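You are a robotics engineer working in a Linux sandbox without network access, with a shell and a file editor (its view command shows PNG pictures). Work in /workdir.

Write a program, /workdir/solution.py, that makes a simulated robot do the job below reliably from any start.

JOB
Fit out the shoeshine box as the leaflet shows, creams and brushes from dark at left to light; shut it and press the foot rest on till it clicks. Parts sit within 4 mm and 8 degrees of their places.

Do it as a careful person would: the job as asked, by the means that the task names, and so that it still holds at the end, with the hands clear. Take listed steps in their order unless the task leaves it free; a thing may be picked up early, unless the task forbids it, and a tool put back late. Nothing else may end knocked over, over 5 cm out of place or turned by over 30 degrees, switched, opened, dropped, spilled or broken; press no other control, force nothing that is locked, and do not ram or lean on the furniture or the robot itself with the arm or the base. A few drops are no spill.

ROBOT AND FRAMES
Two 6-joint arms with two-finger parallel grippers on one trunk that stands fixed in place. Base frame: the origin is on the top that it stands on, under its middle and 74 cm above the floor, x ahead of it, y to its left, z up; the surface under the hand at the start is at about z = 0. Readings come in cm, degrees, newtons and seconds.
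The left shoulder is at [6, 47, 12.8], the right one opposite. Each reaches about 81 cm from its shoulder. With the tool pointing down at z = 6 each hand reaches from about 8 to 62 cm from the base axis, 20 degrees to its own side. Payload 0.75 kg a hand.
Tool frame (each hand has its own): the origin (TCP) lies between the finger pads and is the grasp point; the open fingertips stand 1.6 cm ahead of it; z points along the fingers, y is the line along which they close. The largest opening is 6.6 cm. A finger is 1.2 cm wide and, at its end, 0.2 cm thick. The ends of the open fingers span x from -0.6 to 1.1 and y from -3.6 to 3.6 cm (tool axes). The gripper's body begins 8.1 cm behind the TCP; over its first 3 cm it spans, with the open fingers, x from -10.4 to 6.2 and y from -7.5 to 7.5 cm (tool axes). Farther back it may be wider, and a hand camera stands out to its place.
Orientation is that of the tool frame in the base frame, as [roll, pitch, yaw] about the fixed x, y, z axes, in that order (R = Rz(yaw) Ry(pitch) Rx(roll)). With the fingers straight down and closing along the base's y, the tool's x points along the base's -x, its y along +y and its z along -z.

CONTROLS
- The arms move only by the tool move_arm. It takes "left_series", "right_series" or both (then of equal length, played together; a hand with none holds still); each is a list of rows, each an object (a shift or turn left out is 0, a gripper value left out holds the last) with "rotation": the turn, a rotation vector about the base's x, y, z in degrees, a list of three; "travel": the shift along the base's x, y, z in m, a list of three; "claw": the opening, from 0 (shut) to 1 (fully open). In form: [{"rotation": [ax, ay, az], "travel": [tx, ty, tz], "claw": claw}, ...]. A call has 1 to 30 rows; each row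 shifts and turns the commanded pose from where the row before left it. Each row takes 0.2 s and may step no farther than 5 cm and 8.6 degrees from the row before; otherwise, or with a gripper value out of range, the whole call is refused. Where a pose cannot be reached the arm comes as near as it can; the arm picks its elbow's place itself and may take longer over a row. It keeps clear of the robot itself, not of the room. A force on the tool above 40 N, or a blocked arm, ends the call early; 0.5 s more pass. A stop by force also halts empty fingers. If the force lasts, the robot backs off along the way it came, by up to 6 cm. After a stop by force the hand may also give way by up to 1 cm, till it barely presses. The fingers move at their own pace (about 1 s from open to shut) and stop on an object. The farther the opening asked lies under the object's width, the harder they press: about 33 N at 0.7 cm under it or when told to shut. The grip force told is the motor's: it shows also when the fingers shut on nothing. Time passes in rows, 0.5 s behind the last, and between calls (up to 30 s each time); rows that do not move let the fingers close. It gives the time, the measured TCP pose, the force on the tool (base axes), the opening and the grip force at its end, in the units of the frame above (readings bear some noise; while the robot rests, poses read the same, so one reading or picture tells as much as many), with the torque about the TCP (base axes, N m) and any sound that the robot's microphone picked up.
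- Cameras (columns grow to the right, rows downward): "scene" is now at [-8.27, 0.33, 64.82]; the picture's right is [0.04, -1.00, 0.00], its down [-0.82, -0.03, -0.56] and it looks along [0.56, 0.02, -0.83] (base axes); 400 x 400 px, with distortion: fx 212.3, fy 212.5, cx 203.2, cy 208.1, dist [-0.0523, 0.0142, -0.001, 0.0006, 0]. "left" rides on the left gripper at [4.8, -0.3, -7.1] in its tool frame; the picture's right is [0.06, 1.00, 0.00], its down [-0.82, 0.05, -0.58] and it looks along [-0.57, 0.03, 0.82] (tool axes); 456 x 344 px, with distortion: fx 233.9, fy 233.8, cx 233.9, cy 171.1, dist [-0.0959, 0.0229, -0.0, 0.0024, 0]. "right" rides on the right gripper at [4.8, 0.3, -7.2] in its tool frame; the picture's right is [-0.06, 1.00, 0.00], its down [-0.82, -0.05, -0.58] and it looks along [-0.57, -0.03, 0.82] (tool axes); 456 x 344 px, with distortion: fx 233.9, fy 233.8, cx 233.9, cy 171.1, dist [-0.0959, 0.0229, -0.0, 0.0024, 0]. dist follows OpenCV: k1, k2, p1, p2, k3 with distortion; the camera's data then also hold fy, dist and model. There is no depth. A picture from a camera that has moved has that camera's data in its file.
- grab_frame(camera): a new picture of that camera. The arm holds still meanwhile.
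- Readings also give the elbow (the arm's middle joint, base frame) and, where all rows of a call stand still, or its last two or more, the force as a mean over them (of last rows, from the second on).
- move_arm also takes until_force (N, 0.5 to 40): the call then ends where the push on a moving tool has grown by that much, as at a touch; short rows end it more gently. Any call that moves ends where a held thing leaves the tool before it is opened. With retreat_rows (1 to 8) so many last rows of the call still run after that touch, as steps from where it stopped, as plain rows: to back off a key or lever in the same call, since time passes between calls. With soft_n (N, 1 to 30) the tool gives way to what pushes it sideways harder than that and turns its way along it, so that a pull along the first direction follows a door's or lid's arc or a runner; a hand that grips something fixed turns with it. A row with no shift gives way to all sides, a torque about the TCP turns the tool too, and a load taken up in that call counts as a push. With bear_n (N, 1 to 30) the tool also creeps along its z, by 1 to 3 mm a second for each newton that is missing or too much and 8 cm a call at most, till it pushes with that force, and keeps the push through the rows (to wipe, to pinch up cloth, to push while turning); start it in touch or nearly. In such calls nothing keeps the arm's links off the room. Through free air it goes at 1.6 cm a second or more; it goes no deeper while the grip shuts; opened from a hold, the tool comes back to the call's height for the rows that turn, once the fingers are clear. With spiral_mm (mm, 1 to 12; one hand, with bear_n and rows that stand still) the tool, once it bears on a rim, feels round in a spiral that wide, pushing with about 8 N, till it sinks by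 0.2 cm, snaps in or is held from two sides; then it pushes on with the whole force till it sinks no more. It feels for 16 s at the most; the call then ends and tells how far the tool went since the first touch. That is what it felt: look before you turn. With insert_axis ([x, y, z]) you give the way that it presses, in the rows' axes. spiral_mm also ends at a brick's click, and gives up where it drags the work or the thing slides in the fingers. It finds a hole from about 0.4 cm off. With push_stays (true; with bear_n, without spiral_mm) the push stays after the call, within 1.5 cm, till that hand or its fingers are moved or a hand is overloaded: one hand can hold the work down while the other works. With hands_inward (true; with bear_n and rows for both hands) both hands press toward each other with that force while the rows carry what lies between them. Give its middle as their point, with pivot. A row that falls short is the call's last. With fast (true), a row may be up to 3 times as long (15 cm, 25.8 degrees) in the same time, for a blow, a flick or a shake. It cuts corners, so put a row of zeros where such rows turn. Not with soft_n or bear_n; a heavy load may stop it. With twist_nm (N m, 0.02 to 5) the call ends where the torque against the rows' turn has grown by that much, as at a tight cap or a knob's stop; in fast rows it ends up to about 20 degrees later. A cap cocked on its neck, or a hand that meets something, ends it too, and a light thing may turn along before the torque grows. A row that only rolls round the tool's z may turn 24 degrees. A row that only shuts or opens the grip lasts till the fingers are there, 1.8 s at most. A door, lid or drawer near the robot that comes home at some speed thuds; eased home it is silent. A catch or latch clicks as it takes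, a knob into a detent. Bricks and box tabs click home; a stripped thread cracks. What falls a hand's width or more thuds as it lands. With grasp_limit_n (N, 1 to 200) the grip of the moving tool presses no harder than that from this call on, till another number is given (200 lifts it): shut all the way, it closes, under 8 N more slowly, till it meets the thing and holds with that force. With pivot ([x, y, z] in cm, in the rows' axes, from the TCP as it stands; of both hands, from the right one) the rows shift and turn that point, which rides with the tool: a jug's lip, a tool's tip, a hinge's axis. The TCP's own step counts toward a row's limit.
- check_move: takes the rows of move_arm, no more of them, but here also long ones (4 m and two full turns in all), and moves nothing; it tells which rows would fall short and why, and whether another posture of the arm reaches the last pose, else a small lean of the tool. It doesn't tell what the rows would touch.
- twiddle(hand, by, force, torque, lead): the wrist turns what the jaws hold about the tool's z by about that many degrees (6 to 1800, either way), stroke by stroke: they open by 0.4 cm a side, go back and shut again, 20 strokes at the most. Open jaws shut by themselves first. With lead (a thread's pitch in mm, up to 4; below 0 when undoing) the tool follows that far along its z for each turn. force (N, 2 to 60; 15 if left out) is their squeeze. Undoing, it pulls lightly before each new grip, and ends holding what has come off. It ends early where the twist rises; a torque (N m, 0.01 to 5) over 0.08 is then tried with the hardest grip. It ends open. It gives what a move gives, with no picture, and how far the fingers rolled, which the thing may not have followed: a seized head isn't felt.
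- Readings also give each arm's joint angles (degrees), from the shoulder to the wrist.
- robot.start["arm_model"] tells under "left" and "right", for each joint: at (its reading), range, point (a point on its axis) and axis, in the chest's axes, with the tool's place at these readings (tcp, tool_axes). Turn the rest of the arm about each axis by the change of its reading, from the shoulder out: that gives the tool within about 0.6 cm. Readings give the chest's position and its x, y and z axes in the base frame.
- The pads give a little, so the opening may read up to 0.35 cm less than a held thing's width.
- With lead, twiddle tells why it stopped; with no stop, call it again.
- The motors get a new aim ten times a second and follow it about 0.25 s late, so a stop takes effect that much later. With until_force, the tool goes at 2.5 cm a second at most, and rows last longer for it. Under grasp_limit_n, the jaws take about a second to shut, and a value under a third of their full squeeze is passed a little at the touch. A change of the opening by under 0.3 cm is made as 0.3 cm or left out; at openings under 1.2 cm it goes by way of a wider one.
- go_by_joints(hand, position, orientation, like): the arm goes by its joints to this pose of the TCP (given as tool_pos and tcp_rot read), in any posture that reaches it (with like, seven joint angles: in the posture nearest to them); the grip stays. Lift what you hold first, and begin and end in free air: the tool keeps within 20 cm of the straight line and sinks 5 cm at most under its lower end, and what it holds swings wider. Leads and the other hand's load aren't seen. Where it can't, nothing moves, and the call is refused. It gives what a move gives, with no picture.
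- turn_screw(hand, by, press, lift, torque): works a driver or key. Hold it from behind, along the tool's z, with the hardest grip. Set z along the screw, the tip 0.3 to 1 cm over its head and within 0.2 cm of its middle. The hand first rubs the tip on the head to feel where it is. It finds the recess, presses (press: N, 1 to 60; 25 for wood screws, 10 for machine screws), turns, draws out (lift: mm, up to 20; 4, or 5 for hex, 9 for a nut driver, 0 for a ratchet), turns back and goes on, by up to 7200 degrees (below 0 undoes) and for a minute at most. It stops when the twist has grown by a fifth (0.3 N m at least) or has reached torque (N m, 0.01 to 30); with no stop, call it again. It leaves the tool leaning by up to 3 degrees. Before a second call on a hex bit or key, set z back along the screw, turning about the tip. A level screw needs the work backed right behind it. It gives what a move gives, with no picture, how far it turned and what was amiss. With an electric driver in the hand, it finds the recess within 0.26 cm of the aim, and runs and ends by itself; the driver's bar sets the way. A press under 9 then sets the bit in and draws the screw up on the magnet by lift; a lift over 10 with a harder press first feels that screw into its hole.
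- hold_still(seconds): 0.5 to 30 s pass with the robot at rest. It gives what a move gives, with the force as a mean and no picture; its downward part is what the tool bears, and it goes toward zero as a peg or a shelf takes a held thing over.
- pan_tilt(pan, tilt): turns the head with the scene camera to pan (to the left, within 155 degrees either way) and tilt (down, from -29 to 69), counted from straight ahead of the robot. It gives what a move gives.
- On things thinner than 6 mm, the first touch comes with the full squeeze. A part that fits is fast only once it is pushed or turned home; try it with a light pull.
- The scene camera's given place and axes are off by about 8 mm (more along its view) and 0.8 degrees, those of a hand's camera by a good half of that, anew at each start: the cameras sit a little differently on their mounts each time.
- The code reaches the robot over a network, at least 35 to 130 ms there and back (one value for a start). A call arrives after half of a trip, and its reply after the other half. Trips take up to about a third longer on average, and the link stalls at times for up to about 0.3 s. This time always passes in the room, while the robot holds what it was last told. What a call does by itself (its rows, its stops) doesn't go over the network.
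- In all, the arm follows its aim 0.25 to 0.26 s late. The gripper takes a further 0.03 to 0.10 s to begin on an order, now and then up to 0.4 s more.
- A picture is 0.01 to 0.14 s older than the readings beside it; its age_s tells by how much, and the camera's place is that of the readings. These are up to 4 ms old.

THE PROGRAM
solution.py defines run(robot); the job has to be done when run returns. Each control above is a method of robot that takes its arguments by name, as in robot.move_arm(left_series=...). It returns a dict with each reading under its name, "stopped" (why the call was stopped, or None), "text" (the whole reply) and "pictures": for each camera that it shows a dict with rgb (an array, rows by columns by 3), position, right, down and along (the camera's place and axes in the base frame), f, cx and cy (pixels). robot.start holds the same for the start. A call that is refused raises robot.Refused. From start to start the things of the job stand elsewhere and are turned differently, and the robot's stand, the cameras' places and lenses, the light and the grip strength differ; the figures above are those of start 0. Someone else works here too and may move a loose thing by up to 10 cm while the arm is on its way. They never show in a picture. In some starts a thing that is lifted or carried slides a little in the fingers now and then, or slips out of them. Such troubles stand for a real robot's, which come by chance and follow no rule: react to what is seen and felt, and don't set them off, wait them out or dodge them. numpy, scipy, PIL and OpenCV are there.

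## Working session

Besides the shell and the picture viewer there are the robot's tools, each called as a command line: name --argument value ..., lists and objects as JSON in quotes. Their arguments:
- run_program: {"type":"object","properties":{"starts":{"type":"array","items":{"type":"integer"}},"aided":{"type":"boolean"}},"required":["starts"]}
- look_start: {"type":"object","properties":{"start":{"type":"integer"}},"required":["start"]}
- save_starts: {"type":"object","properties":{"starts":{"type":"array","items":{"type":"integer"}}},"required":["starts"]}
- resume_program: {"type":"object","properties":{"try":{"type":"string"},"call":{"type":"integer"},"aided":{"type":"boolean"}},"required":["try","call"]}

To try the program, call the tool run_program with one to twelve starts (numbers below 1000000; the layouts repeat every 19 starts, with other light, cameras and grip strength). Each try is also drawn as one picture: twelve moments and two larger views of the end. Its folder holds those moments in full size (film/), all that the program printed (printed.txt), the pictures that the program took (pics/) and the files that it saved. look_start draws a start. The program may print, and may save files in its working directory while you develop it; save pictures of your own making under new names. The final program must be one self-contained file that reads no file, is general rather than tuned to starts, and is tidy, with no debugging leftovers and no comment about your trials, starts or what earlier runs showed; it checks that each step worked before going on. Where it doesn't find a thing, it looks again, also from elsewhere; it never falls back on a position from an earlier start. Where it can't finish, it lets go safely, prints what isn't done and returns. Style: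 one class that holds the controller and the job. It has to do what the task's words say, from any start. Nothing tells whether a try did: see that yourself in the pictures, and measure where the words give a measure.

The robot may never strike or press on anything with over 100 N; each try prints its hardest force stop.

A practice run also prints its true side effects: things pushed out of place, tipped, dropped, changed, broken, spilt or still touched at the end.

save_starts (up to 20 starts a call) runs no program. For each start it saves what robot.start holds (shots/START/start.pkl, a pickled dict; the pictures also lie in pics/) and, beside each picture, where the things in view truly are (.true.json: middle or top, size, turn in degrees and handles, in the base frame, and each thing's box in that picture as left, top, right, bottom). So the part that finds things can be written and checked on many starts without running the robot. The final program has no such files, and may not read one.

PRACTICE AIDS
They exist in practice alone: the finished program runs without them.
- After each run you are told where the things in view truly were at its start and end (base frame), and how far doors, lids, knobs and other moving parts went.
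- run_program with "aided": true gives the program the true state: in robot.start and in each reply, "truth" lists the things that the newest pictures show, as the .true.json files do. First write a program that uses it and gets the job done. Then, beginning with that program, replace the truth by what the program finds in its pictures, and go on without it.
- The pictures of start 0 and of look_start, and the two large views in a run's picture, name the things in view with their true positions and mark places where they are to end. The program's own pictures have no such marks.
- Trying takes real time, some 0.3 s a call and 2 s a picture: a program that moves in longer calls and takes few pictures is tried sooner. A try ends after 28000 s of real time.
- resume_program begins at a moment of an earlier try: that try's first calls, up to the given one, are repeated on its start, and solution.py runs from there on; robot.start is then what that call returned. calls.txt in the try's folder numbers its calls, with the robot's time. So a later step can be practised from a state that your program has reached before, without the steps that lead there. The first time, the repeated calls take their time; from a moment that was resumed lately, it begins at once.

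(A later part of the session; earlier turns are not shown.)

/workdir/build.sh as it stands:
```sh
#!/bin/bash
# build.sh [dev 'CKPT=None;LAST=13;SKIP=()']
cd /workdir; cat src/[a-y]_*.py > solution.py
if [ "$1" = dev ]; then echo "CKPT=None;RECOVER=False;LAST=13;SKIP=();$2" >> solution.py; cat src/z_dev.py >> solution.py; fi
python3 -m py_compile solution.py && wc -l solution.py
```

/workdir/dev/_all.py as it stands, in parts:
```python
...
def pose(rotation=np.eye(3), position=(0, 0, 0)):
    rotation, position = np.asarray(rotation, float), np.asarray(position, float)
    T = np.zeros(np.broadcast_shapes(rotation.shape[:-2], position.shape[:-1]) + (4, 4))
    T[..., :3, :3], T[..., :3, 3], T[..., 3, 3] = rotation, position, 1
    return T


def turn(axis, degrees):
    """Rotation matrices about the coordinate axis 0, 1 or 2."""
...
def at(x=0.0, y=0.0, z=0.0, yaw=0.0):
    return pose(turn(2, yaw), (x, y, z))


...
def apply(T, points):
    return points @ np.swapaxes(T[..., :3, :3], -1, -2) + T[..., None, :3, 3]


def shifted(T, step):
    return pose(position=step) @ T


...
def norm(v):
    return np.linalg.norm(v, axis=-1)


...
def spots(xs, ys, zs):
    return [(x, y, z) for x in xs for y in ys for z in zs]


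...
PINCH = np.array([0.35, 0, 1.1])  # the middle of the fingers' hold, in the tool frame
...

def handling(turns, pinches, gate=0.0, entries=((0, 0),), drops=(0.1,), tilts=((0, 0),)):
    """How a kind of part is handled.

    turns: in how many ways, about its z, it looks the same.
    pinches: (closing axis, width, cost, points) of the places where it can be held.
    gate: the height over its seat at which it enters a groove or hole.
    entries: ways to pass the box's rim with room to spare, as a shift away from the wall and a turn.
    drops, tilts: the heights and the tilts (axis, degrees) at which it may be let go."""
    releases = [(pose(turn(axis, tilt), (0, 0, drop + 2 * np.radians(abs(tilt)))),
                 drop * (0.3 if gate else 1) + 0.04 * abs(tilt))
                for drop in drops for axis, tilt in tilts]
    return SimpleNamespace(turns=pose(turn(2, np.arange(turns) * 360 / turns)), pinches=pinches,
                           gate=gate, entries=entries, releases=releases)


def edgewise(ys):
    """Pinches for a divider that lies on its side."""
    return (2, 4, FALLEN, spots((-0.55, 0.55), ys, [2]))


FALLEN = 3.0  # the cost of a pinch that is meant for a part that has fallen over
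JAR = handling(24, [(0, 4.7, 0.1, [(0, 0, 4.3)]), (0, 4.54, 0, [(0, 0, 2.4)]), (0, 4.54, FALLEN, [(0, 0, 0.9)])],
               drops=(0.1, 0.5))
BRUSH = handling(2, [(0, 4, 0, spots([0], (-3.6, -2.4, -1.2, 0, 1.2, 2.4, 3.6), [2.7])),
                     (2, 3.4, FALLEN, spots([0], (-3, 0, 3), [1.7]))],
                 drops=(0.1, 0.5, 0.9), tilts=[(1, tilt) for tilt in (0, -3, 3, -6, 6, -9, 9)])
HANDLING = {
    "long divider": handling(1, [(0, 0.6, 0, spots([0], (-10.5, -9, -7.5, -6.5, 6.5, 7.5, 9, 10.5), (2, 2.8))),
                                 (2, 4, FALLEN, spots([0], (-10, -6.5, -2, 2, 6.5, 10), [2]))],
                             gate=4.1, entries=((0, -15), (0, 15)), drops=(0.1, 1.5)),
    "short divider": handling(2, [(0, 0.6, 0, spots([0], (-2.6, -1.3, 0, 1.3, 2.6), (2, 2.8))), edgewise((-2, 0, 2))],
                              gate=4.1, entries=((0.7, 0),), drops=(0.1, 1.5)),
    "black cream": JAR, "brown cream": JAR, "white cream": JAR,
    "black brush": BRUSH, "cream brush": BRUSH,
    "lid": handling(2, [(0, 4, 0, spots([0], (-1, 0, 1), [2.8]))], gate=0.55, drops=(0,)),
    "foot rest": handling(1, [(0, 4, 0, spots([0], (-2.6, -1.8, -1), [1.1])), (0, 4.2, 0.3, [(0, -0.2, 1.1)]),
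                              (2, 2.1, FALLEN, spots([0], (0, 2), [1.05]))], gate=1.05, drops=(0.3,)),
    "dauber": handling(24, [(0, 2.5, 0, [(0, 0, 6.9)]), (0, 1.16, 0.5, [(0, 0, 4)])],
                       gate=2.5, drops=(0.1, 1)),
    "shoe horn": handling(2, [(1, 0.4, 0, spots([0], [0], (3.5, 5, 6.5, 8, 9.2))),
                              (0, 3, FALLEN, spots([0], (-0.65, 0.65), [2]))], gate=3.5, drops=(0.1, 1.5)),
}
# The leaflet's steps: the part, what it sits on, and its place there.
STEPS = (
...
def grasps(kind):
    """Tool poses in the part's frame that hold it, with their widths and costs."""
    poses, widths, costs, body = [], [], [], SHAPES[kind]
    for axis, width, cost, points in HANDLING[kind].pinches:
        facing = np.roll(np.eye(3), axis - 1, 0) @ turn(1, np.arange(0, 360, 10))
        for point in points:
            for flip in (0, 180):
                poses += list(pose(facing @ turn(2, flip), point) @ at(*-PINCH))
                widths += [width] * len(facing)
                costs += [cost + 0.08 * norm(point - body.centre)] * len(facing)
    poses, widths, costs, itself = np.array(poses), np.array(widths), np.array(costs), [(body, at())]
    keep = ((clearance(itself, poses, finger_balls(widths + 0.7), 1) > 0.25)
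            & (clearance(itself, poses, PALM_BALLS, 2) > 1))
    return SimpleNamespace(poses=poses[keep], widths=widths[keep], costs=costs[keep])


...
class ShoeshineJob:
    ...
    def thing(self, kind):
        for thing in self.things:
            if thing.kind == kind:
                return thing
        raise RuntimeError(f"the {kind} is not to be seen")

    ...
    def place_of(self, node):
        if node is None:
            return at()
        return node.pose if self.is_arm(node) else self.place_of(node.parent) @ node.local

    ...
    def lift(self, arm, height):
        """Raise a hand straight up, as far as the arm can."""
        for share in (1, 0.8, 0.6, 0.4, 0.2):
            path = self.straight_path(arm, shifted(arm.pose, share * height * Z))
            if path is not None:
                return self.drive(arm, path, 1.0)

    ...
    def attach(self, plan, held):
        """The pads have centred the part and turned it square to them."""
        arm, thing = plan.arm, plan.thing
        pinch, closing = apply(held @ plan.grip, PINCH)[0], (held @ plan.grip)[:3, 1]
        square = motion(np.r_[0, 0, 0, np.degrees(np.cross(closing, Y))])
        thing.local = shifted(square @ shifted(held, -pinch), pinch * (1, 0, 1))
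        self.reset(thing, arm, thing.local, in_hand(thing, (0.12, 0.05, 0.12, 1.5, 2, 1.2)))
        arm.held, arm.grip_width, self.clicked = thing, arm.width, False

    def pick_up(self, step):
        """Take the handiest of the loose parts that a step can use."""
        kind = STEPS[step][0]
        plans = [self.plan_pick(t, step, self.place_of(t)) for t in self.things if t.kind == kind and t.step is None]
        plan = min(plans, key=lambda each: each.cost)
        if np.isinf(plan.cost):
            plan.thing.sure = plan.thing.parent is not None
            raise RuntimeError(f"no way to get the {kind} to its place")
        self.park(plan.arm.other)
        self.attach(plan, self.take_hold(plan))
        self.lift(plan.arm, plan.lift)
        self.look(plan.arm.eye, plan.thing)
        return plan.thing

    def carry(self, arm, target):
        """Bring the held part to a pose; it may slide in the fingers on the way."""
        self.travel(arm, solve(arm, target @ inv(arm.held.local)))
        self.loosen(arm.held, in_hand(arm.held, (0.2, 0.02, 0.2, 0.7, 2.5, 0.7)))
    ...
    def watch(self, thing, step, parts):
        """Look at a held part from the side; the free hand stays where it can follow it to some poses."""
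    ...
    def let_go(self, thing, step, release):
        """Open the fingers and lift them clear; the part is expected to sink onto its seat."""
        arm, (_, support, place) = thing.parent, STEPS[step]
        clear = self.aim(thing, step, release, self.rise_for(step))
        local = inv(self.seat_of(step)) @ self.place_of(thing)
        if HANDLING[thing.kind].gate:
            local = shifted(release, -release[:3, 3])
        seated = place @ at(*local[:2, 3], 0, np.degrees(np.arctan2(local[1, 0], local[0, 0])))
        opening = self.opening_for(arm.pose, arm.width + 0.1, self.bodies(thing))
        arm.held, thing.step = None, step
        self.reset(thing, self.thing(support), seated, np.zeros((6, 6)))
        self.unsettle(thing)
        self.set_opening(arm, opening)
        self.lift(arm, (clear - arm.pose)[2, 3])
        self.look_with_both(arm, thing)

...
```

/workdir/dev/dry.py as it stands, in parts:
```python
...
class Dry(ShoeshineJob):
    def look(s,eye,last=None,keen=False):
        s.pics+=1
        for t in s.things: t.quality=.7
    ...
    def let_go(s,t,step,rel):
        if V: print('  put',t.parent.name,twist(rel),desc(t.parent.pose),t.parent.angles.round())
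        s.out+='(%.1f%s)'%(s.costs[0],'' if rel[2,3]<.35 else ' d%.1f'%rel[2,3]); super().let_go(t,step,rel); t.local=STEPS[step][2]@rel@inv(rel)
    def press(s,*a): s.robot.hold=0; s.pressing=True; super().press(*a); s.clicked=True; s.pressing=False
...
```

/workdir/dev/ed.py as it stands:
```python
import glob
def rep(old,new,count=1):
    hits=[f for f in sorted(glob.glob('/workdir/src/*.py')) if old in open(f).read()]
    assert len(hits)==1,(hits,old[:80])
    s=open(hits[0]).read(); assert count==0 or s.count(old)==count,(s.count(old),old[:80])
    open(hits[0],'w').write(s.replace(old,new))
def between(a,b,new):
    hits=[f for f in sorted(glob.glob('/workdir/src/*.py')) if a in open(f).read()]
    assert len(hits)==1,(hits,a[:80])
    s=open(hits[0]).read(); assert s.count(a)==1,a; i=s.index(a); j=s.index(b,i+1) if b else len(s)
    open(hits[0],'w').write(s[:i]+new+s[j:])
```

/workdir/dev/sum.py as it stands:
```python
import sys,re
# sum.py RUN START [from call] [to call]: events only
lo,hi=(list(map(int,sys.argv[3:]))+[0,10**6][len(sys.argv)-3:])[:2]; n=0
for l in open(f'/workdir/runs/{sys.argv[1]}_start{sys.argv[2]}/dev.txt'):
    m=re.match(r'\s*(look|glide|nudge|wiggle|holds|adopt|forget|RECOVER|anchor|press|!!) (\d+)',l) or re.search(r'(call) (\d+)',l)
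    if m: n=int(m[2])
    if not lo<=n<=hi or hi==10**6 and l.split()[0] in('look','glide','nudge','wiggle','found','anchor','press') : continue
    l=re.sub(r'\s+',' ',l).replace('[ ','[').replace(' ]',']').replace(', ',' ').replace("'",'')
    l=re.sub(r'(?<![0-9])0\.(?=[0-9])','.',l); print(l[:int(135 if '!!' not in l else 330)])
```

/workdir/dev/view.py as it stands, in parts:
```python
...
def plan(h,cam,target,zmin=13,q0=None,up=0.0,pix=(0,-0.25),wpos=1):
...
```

```bash
cd /workdir/dev && cat > p2.py <<'E'
from ed import *
between('''def handling(turns''','''# The leaflet's steps''','''def handling(turns, pinches, gate=0.0, entries=((0, 0),), drops=(0.1,), tilts=((0, 0),)):
    """How a kind of part is handled.

    turns: in how many ways, about its z, it looks the same.
    pinches: the places where it can be held.
    gate: the height over its seat at which it enters a groove or hole.
    entries: ways to pass the box's rim with room to spare, as a shift away from the wall and a turn.
    drops, tilts: the heights and the tilts (axis, degrees) at which it may be let go."""
    releases = [(pose(turn(axis, tilt), (0, 0, drop + 2 * np.radians(abs(tilt)))),
                 drop * (0.3 if gate else 1) + 0.04 * abs(tilt))
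                for drop in drops for axis, tilt in tilts]
    return SimpleNamespace(turns=pose(turn(2, np.arange(turns) * 360 / turns)), pinches=pinches,
                           gate=gate, entries=entries, releases=releases)


def pinch(axis, width, ys, zs, cost=0.0, xs=(0,), depth=0.0):
    """Points where the fingers close along a part's axis, their tips reaching this much deeper than usual."""
    return SimpleNamespace(axis=axis, width=width, points=spots(xs, ys, zs), cost=cost, depth=depth)


FALLEN = 3.0  # the cost of a pinch that is meant for a part that has fallen over
JAR = handling(24, [pinch(0, 4.7, [0], [4.3], 0.1), pinch(0, 4.54, [0], [2.4]), pinch(0, 4.54, [0], [0.9], FALLEN)],
               drops=(0.1, 0.5))
BRUSH = handling(2, [pinch(0, 4, (-3.6, -2.4, -1.2, 0, 1.2, 2.4, 3.6), [2.7]), pinch(2, 3.4, (-3, 0, 3), [1.7], FALLEN)],
                 drops=(0.1, 0.5, 0.9), tilts=[(1, tilt) for tilt in (0, -3, 3, -6, 6, -9, 9)])
HANDLING = {
    "long divider": handling(1, [pinch(0, 0.6, (-10.5, -9, -7.5, -6.5, 6.5, 7.5, 9, 10.5), (2, 2.8)),
                                 pinch(2, 4, (-10, -6.5, -2, 2, 6.5, 10), [2], FALLEN)],
                             gate=4.1, entries=((0, -15), (0, 15)), drops=(0.1, 1.5)),
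    "short divider": handling(2, [pinch(0, 0.6, (-2.6, -1.3, 0, 1.3, 2.6), (2, 2.8)),
                                  pinch(2, 4, (-2, 0, 2), [2], FALLEN, (-0.55, 0.55))],
                              gate=4.1, entries=((0.7, 0),), drops=(0.1, 1.5)),
    "black cream": JAR, "brown cream": JAR, "white cream": JAR,
    "black brush": BRUSH, "cream brush": BRUSH,
    "lid": handling(2, [pinch(0, 4, (-1, 0, 1), [2.8])], gate=0.55, drops=(0,)),
    "foot rest": handling(1, [pinch(0, 4, (-2.6, -1.8), [1.1]), pinch(0, 5.1, [2.3], [1.85], 1.2, depth=1),
                              pinch(0, 5.1, [2.3], [1.85], 1.4, depth=0.4), pinch(2, 2.1, (0, 2), [1.05], FALLEN)],
                          gate=1.05, drops=(0.3,)),
    "dauber": handling(24, [pinch(0, 2.5, [0], [6.9]), pinch(0, 1.16, [0], [4], 0.5)], gate=2.5, drops=(0.1, 1)),
    "shoe horn": handling(2, [pinch(1, 0.4, [0], (3.5, 5, 6.5, 8, 9.2)), pinch(0, 3, (-0.65, 0.65), [2], FALLEN)],
                          gate=3.5, drops=(0.1, 1.5)),
}
''')
between('''    for axis, width, cost, points in HANDLING[kind].pinches:''','''    poses, widths, costs, itself =''','''    for hold in HANDLING[kind].pinches:
        facing = np.roll(np.eye(3), hold.axis - 1, 0) @ turn(1, np.arange(0, 360, 10))
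        for point in hold.points:
            for flip in (0, 180):
                poses += list(pose(facing @ turn(2, flip), point) @ at(*(hold.depth * Z - PINCH)))
                widths += [hold.width] * len(facing)
                costs += [hold.cost + 0.08 * norm(point - body.centre)] * len(facing)
''')
rep('''        if HANDLING[thing.kind].gate:
            local = shifted(release, -release[:3, 3])
        seated = place @ at(*local[:2, 3], 0, np.degrees(np.arctan2(local[1, 0], local[0, 0])))
''','''        slack = at(*local[:2, 3], 0, np.degrees(np.arctan2(local[1, 0], local[0, 0])))
        seated = place if HANDLING[thing.kind].gate else place @ slack
''')
rep('''        self.look(plan.arm.eye, plan.thing)
        return plan.thing
''','''        self.look(plan.arm.eye, plan.thing)
        if plan.thing.quality == 0:
            self.lift(plan.arm, 5)
            self.watch(plan.thing, step, [self.place_of(plan.thing)])
        return plan.thing
''')
rep('''        pinch, closing = apply(held @ plan.grip, PINCH)[0], (held @ plan.grip)[:3, 1]''','''        middle, closing = apply(held @ plan.grip, PINCH)[0], (held @ plan.grip)[:3, 1]''')
rep('''shifted(square @ shifted(held, -pinch), pinch * (1, 0, 1))''','''shifted(square @ shifted(held, -middle), middle * (1, 0, 1))''')
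E
python3 p2.py && cd .. && ./build.sh && cd dev && sed -i 's/t.local=STEPS\[step\]\[2\]@rel@inv(rel)/t.local=STEPS[step][2]/' dry.py && (JIT=.1 python3 dry.py 0 8 13 5 > o1.txt 2>&1 &) ; cd /workdir/dev; JIT=.1 python3 dry.py 2 7 11 16; sleep 8; cat o1.txt
```

```text
2146 solution.py
2  0:RL(5.1) 1:L(1.0 d1.5) 2:L(0.0) 3:L(0.9 d1.5) 4:LRLR(8.7 d0.5) 5:L(0.3) 6:L(0.9 d0.5) 7:LR(4.8 d0.7) 8:L(1.4 d0.7) 9:R(0.0) 10:L(2.1) 11:L(0.2) 12:L(0.2) 13:LR(4.1) | arm 1.9@1 palm 1.3@10 t 670 pics 161 cpu 55
7  0:RL(5.2) 1:LRLR(7.9) 2:L(0.2) 3:LR(5.6 d1.5) 4:LRLR(8.7 d0.5) 5:L(0.8) 6:L(0.9 d0.5) 7:LR(4.6 d0.7) 8:L(1.4 d0.7) 9:R(0.0) 10:L(2.2) 11:L(0.2) 12:L(0.2) 13:LR!w2(3.9) | arm 2.4@5 palm 1.2@3 t 767 pics 177 cpu 46
11  0:RL(5.0) 1:LRLR(7.9) 2:L(0.2) 3:LR(4.0 d1.5) 4:LRLR(8.7 d0.5) 5:L(0.7) 6:L(0.9 d0.5) 7:LR(4.9 d0.7) 8:L(1.4 d0.7) 9:R(0.0) 10:L(2.3) 11:L(0.2) 12:L(0.2) 13:LR!w2(3.9) | arm 2.5@2 palm 1.2@3 t 777 pics 177 cpu 39
16  0:RL(5.1) 1:LRLR(7.9) 2:L(0.1) 3:LR(4.0 d1.5) 4:LRLR(8.7 d0.5) 5:L(0.7) 6:L(0.9 d0.5) 7:LR(5.1 d0.7) 8:L(1.4 d0.7) 9:R(0.0) 10:L(2.2) 11:L(0.2) 12:L(0.2) 13:LR!w2(3.9) | arm 2.9@2 palm 1.2@3 t 768 pics 177 cpu 35
0  0:RL(5.1) 1:LRLR(7.9) 2:L(0.2) 3:LR(4.0 d1.5) 4:LRLR(8.7 d0.5) 5:L(0.7) 6:L(0.9 d0.5) 7:LR(4.7 d0.7) 8:L(1.4 d0.7) 9:R(0.0) 10:L(2.2) 11:L(0.2) 12:L(0.2) 13:LR!w2(3.9) | arm 2.6@2 palm 1.2@3 t 767 pics 177 cpu 60
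8  0:RL(5.5) 1:LRLR(7.9) 2:L(0.8 d1.5) 3:LR(5.4 d1.5) 4:LRLR(8.7 d0.5) 5:L(2.3 d0.5) 6:L(1.1 d0.5) 7:LR(4.5 d0.7) 8:L(2.0 d1.1) 9:R(0.0) 10:L(2.1) 11:L(0.2) 12:L(0.2) 13:LR!w2(3.9) | arm 1.1@5 palm 1.2@0 t 789 pics 177 cpu 37
13  0:RL(5.5) 1:LRLR(7.9) 2:L(0.8 d1.5) 3:LR(5.3 d1.5) 4:LRLR(8.7 d0.5) 5:L(2.2 d0.5) 6:L(1.1 d0.5) 7:LR(5.1 d0.7) 8:L(2.1 d1.1) 9:R(0.0) 10:L(2.1) 11:L(0.2) 12:L(0.2) 13:LR!w2(3.9) | arm 1.2@5 palm 0.6@3 t 798 pics 177 cpu 39
5  0:RL(5.3) 1:LRLR(7.9) 2:L(0.2) 3:LR(4.0 d1.5) 4:LRLR(8.7 d0.5) 5:L(0.7) 6:L(0.9 d0.5) 7:LR(4.9 d0.7) 8:L(1.4 d0.7) 9:R(0.0) 10:L(2.1) 11:L(0.2) 12:L(0.2) 13:LR!w2(3.9) | arm 2.8@2 palm 1.2@3 t 778 pics 177 cpu 35
```

```bash
cd /workdir && ./build.sh dev 'LAST=13' && free -m | head -2
```

```text
2243 solution.py
               total        used        free      shared  buff/cache   available
Mem:            3984         360        3537          13         317        3624
```

run_program --starts '[18,19,32,40,41,42,43,44]' --aided true

```text
start 18: the program ran to its end; ended at 1264 s after 710 calls; force stops 0; side effects: none; picture: runs/019_start18/film.png
truly, at the start (base frame, cm): long divider middle [63.0, -1.0, 2.9], turned 90.0 degrees; short divider middle [39.0, 21.0, 2.9], turned 90.0 degrees; short divider middle [39.0, 26.0, 2.9], turned 90.0 degrees; short divider middle [39.0, 31.0, 2.9], turned 90.0 degrees; black shoe cream middle [49.0, 30.5, 3.5], turned 90.0 degrees; brown shoe cream middle [49.0, 38.5, 3.5], turned 90.0 degrees; white shoe cream middle [49.0, 22.5, 3.5], turned 90.0 degrees; black shine brush middle [63.2, 37.5, 2.6], turned 90.0 degrees; cream shine brush middle [56.0, 37.5, 2.6], turned 90.0 degrees; round dauber middle [56.5, 21.0, 5.5], turned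 90.0 degrees; round dauber middle [56.5, 27.0, 5.5], turned 90.0 degrees; shoe horn middle [39.0, 39.0, 6.2], turned 90.0 degrees; shoeshine lid middle [50.5, -29.8, 3.7], turned 180.0 degrees; foot rest middle [63.3, 23.1, 2.3], turned 90.0 degrees; shoeshine box leaflet middle [19.8, 6.4, 13.3], turned 89.0 degrees; shoeshine box middle [47.0, -0.2, 4.6], turned 90.0 degrees
truly, at the end (base frame, cm): round dauber middle [43.8, 14.5, 6.3], turned 59.0 degrees; round dauber middle [50.2, 14.4, 6.3], turned 91.0 degrees; shoe horn middle [47.0, -15.4, 7.0], turned 91.0 degrees; shoeshine lid middle [46.9, -0.4, 10.4], turned -90.0 degrees; foot rest middle [46.9, -0.3, 13.5], turned 90.0 degrees; yellow t-shirt middle [32.6, -56.4, 3.2], its own corners (two of the hem, then the upper outer ends) [[41.4, -55.6, 0.2], [34.1, -56.9, 0.1], [28.1, -46.6, 0.1], [38.5, -64.0, 0.1]], the middle of its top edge [23.9, -54.1, 0.2], 22% lying open
Setback: the foot rest has slipped out of the fingers
The shoeshine box is fitted out.

start 19: the program ran to its end; ended at 1804 s after 1072 calls; force stops 0; side effects: none; picture: runs/019_start19/film.png
truly, at the start (base frame, cm): long divider middle [63.0, -1.0, 2.9], turned 90.0 degrees; short divider middle [39.0, 21.0, 2.9], turned 90.0 degrees; short divider middle [39.0, 26.0, 2.9], turned 90.0 degrees; short divider middle [39.0, 31.0, 2.9], turned 90.0 degrees; black shoe cream middle [49.0, 30.5, 3.5], turned 90.0 degrees; brown shoe cream middle [49.0, 38.5, 3.5], turned 90.0 degrees; white shoe cream middle [49.0, 22.5, 3.5], turned 90.0 degrees; black shine brush middle [63.2, 37.5, 2.6], turned 90.0 degrees; cream shine brush middle [56.0, 37.5, 2.6], turned 90.0 degrees; round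 dauber middle [56.5, 21.0, 5.5], turned 90.0 degrees; round dauber middle [56.5, 27.0, 5.5], turned 90.0 degrees; shoe horn middle [39.0, 39.0, 6.2], turned 90.0 degrees; shoeshine lid middle [50.5, -29.8, 3.7], turned 180.0 degrees; foot rest middle [63.3, 23.1, 2.3], turned 90.0 degrees; shoeshine box leaflet middle [19.7, 5.7, 13.3], turned 84.0 degrees; shoeshine box middle [47.0, -0.2, 4.6], turned 90.0 degrees
truly, at the end (base frame, cm): round dauber middle [44.3, 14.5, 6.3], turned 72.0 degrees; round dauber middle [50.7, 14.6, 6.3], turned 57.0 degrees; shoe horn middle [47.5, -15.1, 7.0], turned 91.0 degrees; shoeshine lid middle [47.4, -0.4, 10.4], turned -90.0 degrees; foot rest middle [47.4, -0.3, 13.5], turned 90.0 degrees; yellow t-shirt middle [32.6, -56.4, 3.2], its own corners (two of the hem, then the upper outer ends) [[41.4, -55.6, 0.2], [34.1, -56.9, 0.1], [28.1, -46.6, 0.1], [38.5, -64.0, 0.1]], the middle of its top edge [23.9, -54.1, 0.2], 22% lying open
Setback: the short divider does not go in
Setback: the short divider does not go in
Setback: not where it was: leaflet
The shoeshine box is fitted out.

start 32: the program ran to its end; ended at 1483 s after 831 calls; force stops 0; side effects: none; picture: runs/019_start32/film.png
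truly, at the start (base frame, cm): long divider middle [63.0, -1.0, 2.9], turned 90.0 degrees; short divider middle [39.0, 21.0, 2.9], turned 90.0 degrees; short divider middle [39.0, 26.0, 2.9], turned 90.0 degrees; short divider middle [39.0, 31.0, 2.9], turned 90.0 degrees; black shoe cream middle [49.0, 30.5, 3.5], turned 90.0 degrees; brown shoe cream middle [49.0, 38.5, 3.5], turned 90.0 degrees; white shoe cream middle [49.0, 22.5, 3.5], turned 90.0 degrees; black shine brush middle [63.2, 37.5, 2.6], turned 90.0 degrees; cream shine brush middle [56.0, 37.5, 2.6], turned 90.0 degrees; round dauber middle [56.5, 21.0, 5.5], turned 90.0 degrees; round dauber middle [56.5, 27.0, 5.5], turned 90.0 degrees; shoe horn middle [39.0, 39.0, 6.2], turned 90.0 degrees; shoeshine lid middle [50.5, -29.8, 3.7], turned 180.0 degrees; foot rest middle [63.3, 23.1, 2.3], turned 90.0 degrees; shoeshine box middle [47.0, -0.2, 4.6], turned 90.0 degrees; shoeshine box leaflet middle [18.8, 13.2, 13.3], turned 86.0 degrees
truly, at the end (base frame, cm): round dauber middle [50.2, 14.4, 6.3], turned -96.0 degrees; round dauber middle [43.8, 14.4, 6.3], turned -75.0 degrees; shoe horn middle [47.1, -15.2, 7.0], turned 91.0 degrees; shoeshine lid middle [47.1, -0.5, 10.4], turned -90.0 degrees; foot rest middle [47.1, -0.4, 13.5], turned 90.0 degrees; yellow t-shirt middle [32.6, -56.4, 3.2], its own corners (two of the hem, then the upper outer ends) [[41.4, -55.6, 0.2], [34.1, -56.9, 0.1], [28.1, -46.6, 0.1], [38.5, -64.0, 0.1]], the middle of its top edge [23.9, -54.1, 0.2], 22% lying open
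Setback: not where it was: leaflet
Setback: the white cream does not sit right
Setback: not where it was: lid
Setback: the dauber has slipped out of the fingers
Setback: the right arm is held back
The shoeshine box is fitted out.

start 40: the program ran to its end; ended at 1146 s after 652 calls; force stops 0; side effects: none; picture: runs/019_start40/film.png
truly, at the start (base frame, cm): long divider middle [63.0, -1.0, 2.9], turned 90.0 degrees; short divider middle [39.0, 21.0, 2.9], turned 90.0 degrees; short divider middle [39.0, 26.0, 2.9], turned 90.0 degrees; short divider middle [39.0, 31.0, 2.9], turned 90.0 degrees; black shoe cream middle [49.0, 30.5, 3.5], turned 90.0 degrees; brown shoe cream middle [49.0, 38.5, 3.5], turned 90.0 degrees; white shoe cream middle [49.0, 22.5, 3.5], turned 90.0 degrees; black shine brush middle [63.2, 37.5, 2.6], turned 90.0 degrees; cream shine brush middle [56.0, 37.5, 2.6], turned 90.0 degrees; round dauber middle [56.5, 21.0, 5.5], turned 90.0 degrees; round dauber middle [56.5, 27.0, 5.5], turned 90.0 degrees; shoe horn middle [39.0, 39.0, 6.2], turned 90.0 degrees; shoeshine lid middle [50.5, -29.8, 3.7], turned 180.0 degrees; foot rest middle [63.3, 23.1, 2.3], turned 90.0 degrees; shoeshine box leaflet middle [20.1, -6.0, 13.3], turned 96.0 degrees; shoeshine box middle [47.0, -0.2, 4.6], turned 90.0 degrees
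truly, at the end (base frame, cm): round dauber middle [43.8, 14.4, 6.3], turned 86.0 degrees; round dauber middle [50.2, 14.4, 6.3], turned 66.0 degrees; shoe horn middle [47.0, -15.4, 7.0], turned 91.0 degrees; shoeshine lid middle [47.0, -0.6, 10.4], turned -90.0 degrees; foot rest middle [47.0, -0.4, 13.5], turned 90.0 degrees; yellow t-shirt middle [32.6, -56.4, 3.2], its own corners (two of the hem, then the upper outer ends) [[41.4, -55.6, 0.2], [34.1, -56.9, 0.1], [28.1, -46.6, 0.1], [38.5, -64.0, 0.1]], the middle of its top edge [23.9, -54.1, 0.2], 22% lying open
Setback: not where it was: leaflet
The shoeshine box is fitted out.

start 41: the program ran to its end; ended at 1548 s after 845 calls; force stops 0; side effects: none; picture: runs/019_start41/film.png
truly, at the start (base frame, cm): long divider middle [63.0, -1.0, 2.9], turned 90.0 degrees; short divider middle [39.0, 21.0, 2.9], turned 90.0 degrees; short divider middle [39.0, 26.0, 2.9], turned 90.0 degrees; short divider middle [39.0, 31.0, 2.9], turned 90.0 degrees; black shoe cream middle [49.0, 30.5, 3.5], turned 90.0 degrees; brown shoe cream middle [49.0, 38.5, 3.5], turned 90.0 degrees; white shoe cream middle [49.0, 22.5, 3.5], turned 90.0 degrees; black shine brush middle [63.2, 37.5, 2.6], turned 90.0 degrees; cream shine brush middle [56.0, 37.5, 2.6], turned 90.0 degrees; round dauber middle [56.5, 21.0, 5.5], turned 90.0 degrees; round dauber middle [56.5, 27.0, 5.5], turned 90.0 degrees; shoe horn middle [39.0, 39.0, 6.2], turned 90.0 degrees; shoeshine lid middle [50.5, -29.8, 3.7], turned 180.0 degrees; foot rest middle [63.3, 23.1, 2.3], turned 90.0 degrees; shoeshine box middle [47.0, -0.2, 4.6], turned 90.0 degrees; shoeshine box leaflet middle [19.4, 11.5, 13.3],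 turned 94.0 degrees
truly, at the end (base frame, cm): round dauber middle [43.9, 14.3, 6.3], turned 21.0 degrees; round dauber middle [50.3, 14.3, 6.3], turned 110.0 degrees; shoe horn middle [47.0, -15.3, 7.0], turned -89.0 degrees; shoeshine lid middle [47.1, -0.5, 10.4], turned -90.0 degrees; foot rest middle [47.1, -0.4, 13.5], turned 90.0 degrees; yellow t-shirt middle [32.6, -56.4, 3.2], its own corners (two of the hem, then the upper outer ends) [[41.4, -55.6, 0.2], [34.1, -56.9, 0.1], [28.1, -46.6, 0.1], [38.5, -64.0, 0.1]], the middle of its top edge [23.9, -54.1, 0.2], 22% lying open
Setback: the brown cream does not sit right
Setback: the dauber does not go in
The shoeshine box is fitted out.

start 42: the program ran to its end; ended at 962 s after 524 calls; force stops 0; side effects: none; picture: runs/019_start42/film.png
truly, at the start (base frame, cm): long divider middle [63.0, -1.0, 2.9], turned 90.0 degrees; short divider middle [39.0, 21.0, 2.9], turned 90.0 degrees; short divider middle [39.0, 26.0, 2.9], turned 90.0 degrees; short divider middle [39.0, 31.0, 2.9], turned 90.0 degrees; black shoe cream middle [49.0, 30.5, 3.5], turned 90.0 degrees; brown shoe cream middle [49.0, 38.5, 3.5], turned 90.0 degrees; white shoe cream middle [49.0, 22.5, 3.5], turned 90.0 degrees; black shine brush middle [63.2, 37.5, 2.6], turned 90.0 degrees; cream shine brush middle [56.0, 37.5, 2.6], turned 90.0 degrees; round dauber middle [56.5, 21.0, 5.5], turned 90.0 degrees; round dauber middle [56.5, 27.0, 5.5], turned 90.0 degrees; shoe horn middle [39.0, 39.0, 6.2], turned 90.0 degrees; shoeshine lid middle [50.5, -29.8, 3.7], turned 180.0 degrees; foot rest middle [63.3, 23.1, 2.3], turned 90.0 degrees; shoeshine box middle [47.0, -0.2, 4.6], turned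 90.0 degrees; shoeshine box leaflet middle [18.6, 9.5, 13.3], turned 91.0 degrees
truly, at the end (base frame, cm): long divider middle [47.1, -0.5, 3.7], turned 90.0 degrees; short divider middle [43.2, 3.5, 3.7], turned 90.0 degrees; short divider middle [43.1, -4.5, 3.7], turned -90.0 degrees; short divider middle [51.0, -0.5, 3.7], turned 90.0 degrees; black shoe cream middle [43.3, -8.6, 4.3], turned 121.0 degrees; brown shoe cream middle [43.3, -0.5, 4.3], turned 83.0 degrees; white shoe cream middle [43.1, 7.5, 4.3], turned -118.0 degrees; black shine brush middle [50.7, -6.6, 3.4], turned 89.0 degrees; cream shine brush middle [50.9, 5.7, 3.4], turned 90.0 degrees; round dauber middle [56.5, 21.0, 5.5], turned 90.0 degrees; round dauber middle [56.5, 27.0, 5.5], turned 90.0 degrees; shoe horn middle [39.0, 39.0, 6.2], turned 90.0 degrees; shoeshine lid middle [50.5, -29.8, 3.7], turned 180.0 degrees; foot rest middle [63.3, 23.1, 2.3], turned 90.0 degrees; yellow t-shirt middle [32.6, -56.4, 3.2], its own corners (two of the hem, then the upper outer ends) [[41.4, -55.6, 0.2], [34.1, -56.9, 0.1], [28.1, -46.6, 0.1], [38.5, -64.0, 0.1]], the middle of its top edge [23.9, -54.1, 0.2], 22% lying open
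Setback: the short divider does not sit right
Setback: no way to get the short divider to its place
Setback: no way to get the short divider to its place
Setback: no way to get the short divider to its place
Setback: no way to get the short divider to its place
Setback: no way to get the short divider to its place
Setback: no way to get the short divider to its place
Setback: no way to get the short divider to its place
Setback: no way to get the short divider to its place
Not in place: short divider, lid, foot rest, dauber, dauber, shoe horn

start 43: the program ran to its end; ended at 1294 s after 751 calls; force stops 0; side effects: none; picture: runs/019_start43/film.png
truly, at the start (base frame, cm): long divider middle [63.0, -1.0, 2.9], turned 90.0 degrees; short divider middle [39.0, 21.0, 2.9], turned 90.0 degrees; short divider middle [39.0, 26.0, 2.9], turned 90.0 degrees; short divider middle [39.0, 31.0, 2.9], turned 90.0 degrees; black shoe cream middle [49.0, 30.5, 3.5], turned 90.0 degrees; brown shoe cream middle [49.0, 38.5, 3.5], turned 90.0 degrees; white shoe cream middle [49.0, 22.5, 3.5], turned 90.0 degrees; black shine brush middle [63.2, 37.5, 2.6], turned 90.0 degrees; cream shine brush middle [56.0, 37.5, 2.6], turned 90.0 degrees; round dauber middle [56.5, 21.0, 5.5], turned 90.0 degrees; round dauber middle [56.5, 27.0, 5.5], turned 90.0 degrees; shoe horn middle [39.0, 39.0, 6.2], turned 90.0 degrees; shoeshine lid middle [50.5, -29.8, 3.7], turned 180.0 degrees; foot rest middle [63.3, 23.1, 2.3], turned 90.0 degrees; shoeshine box leaflet middle [20.6, 4.3, 13.3], turned 86.0 degrees; shoeshine box middle [47.0, -0.2, 4.6], turned 90.0 degrees
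truly, at the end (base frame, cm): round dauber middle [43.8, 14.3, 6.3], turned 114.0 degrees; round dauber middle [50.2, 14.3, 6.3], turned 125.0 degrees; shoe horn middle [47.0, -15.3, 7.0], turned 91.0 degrees; shoeshine lid middle [47.0, -0.6, 10.4], turned -90.0 degrees; foot rest middle [47.0, -0.4, 13.5], turned 89.0 degrees; yellow t-shirt middle [32.6, -56.4, 3.2], its own corners (two of the hem, then the upper outer ends) [[41.4, -55.6, 0.2], [34.1, -56.9, 0.1], [28.1, -46.6, 0.1], [38.5, -64.0, 0.1]], the middle of its top edge [23.9, -54.1, 0.2], 22% lying open
The shoeshine box is fitted out.

start 44: the program ran to its end; ended at 772 s after 412 calls; force stops 0; side effects: none; picture: runs/019_start44/film.png
truly, at the start (base frame, cm): long divider middle [63.0, -1.0, 2.9], turned 90.0 degrees; short divider middle [39.0, 21.0, 2.9], turned 90.0 degrees; short divider middle [39.0, 26.0, 2.9], turned 90.0 degrees; short divider middle [39.0, 31.0, 2.9], turned 90.0 degrees; black shoe cream middle [49.0, 30.5, 3.5], turned 90.0 degrees; brown shoe cream middle [49.0, 38.5, 3.5], turned 90.0 degrees; white shoe cream middle [49.0, 22.5, 3.5], turned 90.0 degrees; black shine brush middle [63.2, 37.5, 2.6], turned 90.0 degrees; cream shine brush middle [56.0, 37.5, 2.6], turned 90.0 degrees; round dauber middle [56.5, 21.0, 5.5], turned 90.0 degrees; round dauber middle [56.5, 27.0, 5.5], turned 90.0 degrees; shoe horn middle [39.0, 39.0, 6.2], turned 90.0 degrees; shoeshine lid middle [50.5, -29.8, 3.7], turned 180.0 degrees; foot rest middle [63.3, 23.1, 2.3], turned 90.0 degrees; shoeshine box leaflet middle [19.2, 3.2, 13.3], turned 94.0 degrees; shoeshine box middle [47.0, -0.2, 4.6], turned 90.0 degrees
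truly, at the end (base frame, cm): long divider middle [46.9, -0.5, 3.7], turned 90.0 degrees; short divider middle [50.8, -0.5, 3.7], turned 90.0 degrees; short divider middle [43.0, 3.6, 3.7], turned -90.0 degrees; short divider middle [43.0, -4.5, 3.7], turned -90.0 degrees; black shoe cream middle [43.1, -8.6, 4.3], turned 13.0 degrees; brown shoe cream middle [43.1, -0.6, 4.3], turned -151.0 degrees; white shoe cream middle [43.0, 7.6, 4.3], turned 178.0 degrees; black shine brush middle [50.5, -6.3, 3.4], turned 90.0 degrees; cream shine brush middle [56.0, 37.5, 2.6], turned 90.0 degrees; round dauber middle [56.5, 21.0, 5.5], turned 90.0 degrees; round dauber middle [56.5, 27.0, 5.5], turned 90.0 degrees; shoe horn middle [39.0, 39.0, 6.2], turned 90.0 degrees; shoeshine lid middle [50.5, -29.8, 3.7], turned 180.0 degrees; foot rest middle [63.3, 23.1, 2.3], turned 90.0 degrees; yellow t-shirt middle [32.6, -56.4, 3.2], its own corners (two of the hem, then the upper outer ends) [[41.4, -55.6, 0.2], [34.1, -56.9, 0.1], [28.1, -46.6, 0.1], [38.5, -64.0, 0.1]], the middle of its top edge [23.9, -54.1, 0.2], 22% lying open
Setback: the black brush does not sit right
Setback: no way to get the black brush to its place
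Setback: no way to get the black brush to its place
Setback: no way to get the black brush to its place
Setback: no way to get the black brush to its place
Setback: no way to get the black brush to its place
Setback: no way to get the black brush to its place
Setback: no way to get the black brush to its place
Setback: no way to get the black brush to its place
Not in place: black brush, cream brush, lid, foot rest, dauber, dauber, shoe horn
```

```bash
cd /workdir
python3 dev/sum.py 019 42 470 500 | cut -c1-200; echo; python3 dev/sum.py 019 44 355 392 | cut -c1-200
```

```text
 look 471 right box .68 | q .67 [-0. .15 9.36 .07 -6.66 -.09] bad: [] 
 look 472 left box .66 | q .50 [-.08 .2 9.41 -.25 -6.55 -.03] bad: [] 
 glide 473 [.11 -.17 8.33 -.32 -6.3 .01] F [-2.6 3.5 -1.1] 3.9 
 glide 474 [-.2 -0. 3.85 .32 -5.11 .3] F [7.2 -7.0 -.3] 3.9 
 look 475 right box .70 | q .51 [-.22 -.03 3.82 .71 -4.99 .29] bad: [] 
 look 476 left box .61 | q .50 [-.27 .11 3.82 .67 -4.9 .33] bad: [] 
 glide 477 [-.14 -.03 1.98 .13 -5.91 -.2] F [6.5 -6.2 -.7] 3.9 
 look 478 right box .70 | q .70 [-.13 .01 1.96 -.01 -6.1 -.23] bad: [] 
 look 479 left box .55 | q .78 [-.15 .1 1.96 -.12 -5.98 -.27] bad: [] 
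 nudge 480 [.05 -.14 1.58 -.63 -6.57 -.13] F [5.1 -4.1 -1.0] 3.9 
 nudge 481 [.26 .01 1.06 -.76 -6.88 -.2] F [3.2 -3.6 .1] 3.9 
 nudge 482 [.09 .12 .44 -.54 -6.61 -.19] F [4.6 -3.6 -.3] 3.9 
 look 485 right box .71 | q .81 [0. .08 -.01 -.02 .01 .03] bad: [] 
 look 486 left box .67 | q .94 [-.03 .08 -.01 .01 0. .17] bad: [] 
 sits True .28 [-.03 .08 -.01 .01 0. .17] 
 look 489 right box .65 | None None bad: [] 
 look 493 left box .70 | None None bad: [] 
STEP 2 short divider call 493 clock 916.7 cpu 98 
 look 495 left box .74 | q .66 [1.41 .12 .62 -.01 -15.02 -.07] bad: [] 
 look 497 left box .74 | q .64 [1.44 .14 .68 .15 -14.5 -.33] bad: [] 
 sits False 2.38 [1.44 .14 .68 .15 -14.5 -.33] 
 look 500 left box .58 | q .44 [1.16 .05 .27 .35 -16.97 -.59] bad: [] 

 look 356 scene box .65 | None None bad: [] 
 look 357 left box None | q .67 [62.74 37.35 .87 -.04 .21 -179.78] bad: [] 
 look 359 left box None | q .66 [62.73 37.2 .85 -.05 .65 -179.72] bad: [] 
 holds 361 left width 3.89 miss [.02 .03 .03 .16 -.1 .09] 
 look 363 left box None | q .86 [62.36 37.14 3.89 .54 -1.33 179.77] bad: [] 
 way 1.79 p[-0. -3.5 3.2] z[-0. .77 -.64] cam[0. .6 .8] -> p[0. 4. 3.8] z[0. 0. -1.] cam[-0. -1. -0.] at [41. -8. 15. 15. 14. -130.] 
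 look 367 left box .65 | q .81 [40.32 -7.89 14.96 13.59 12.37 -129.19] bad: [short divider] 
 plan right 1.79 p[43. -11.3 18.3] z[.1 .23 -.97] cam[-.8 .6 .1] [42. 22. 69. 7. 75. 81.] 
 look 370 right box .65 | q .70 [40.24 -7.87 14.8 14. 11.98 -129.19] bad: [] 
 look 372 right box .66 | q .84 [40.26 -7.83 14.72 14.09 12.15 -129.13] bad: [] 
 holds 375 right width 3.9 miss [.03 .09 -.05 -.13 .21 .01] 
 wide 378 left white cream q.47 leap 2.7 [-.21 .07 1.4 -.67 -1.71 -.01] 
 look 378 left box .63 | q .69 [40.21 -7.98 14.27 14.51 10.24 -129.31] bad: [] 
 put right [0. 0. .71 -9.42 -0. 179.75] p[50. -10.8 6.] z[.11 .03 -.99] cam[-0. 1. 0.] [40. 45. 53. -3. 77. 131.] 
 wide 384 left white cream q.87 leap 2.6 [.3 -0. -1.22 .97 1.42 .01] 
 look 384 left box .58 | q .57 [.03 .22 9.08 -10.46 -3.29 179.51] bad: [] 
 look 385 right box .68 | q .52 [-.02 .15 9.17 -10.75 -3.9 179.64] bad: [] 
 glide 386 [.14 -.16 8.29 -9.3 -.35 179.42] F [-6.8 -5.4 -3.0] 3.9 
 glide 387 [.1 -.1 4.14 9.06 -.32 -179.63] F [7.3 4.9 -.1] 3.9 
 look 388 left box .61 | q .69 [.14 -.06 4.16 10.07 -1.19 -179.62] bad: [] 
 look 389 right box .77 | q .61 [.17 -.22 4.16 10.14 -1.67 -179.7] bad: [] 
 glide 390 [-.16 .21 2.21 9.42 -.26 -179.58] F [6.2 4.3 -.6] 3.9 
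 look 391 left box .59 | q .59 [-.14 .22 2.22 9.72 .07 -179.44] bad: [] 
 look 392 right box .77 | q .45 [-.09 .12 2.24 9.8 .05 -179.4] bad: [] 
```

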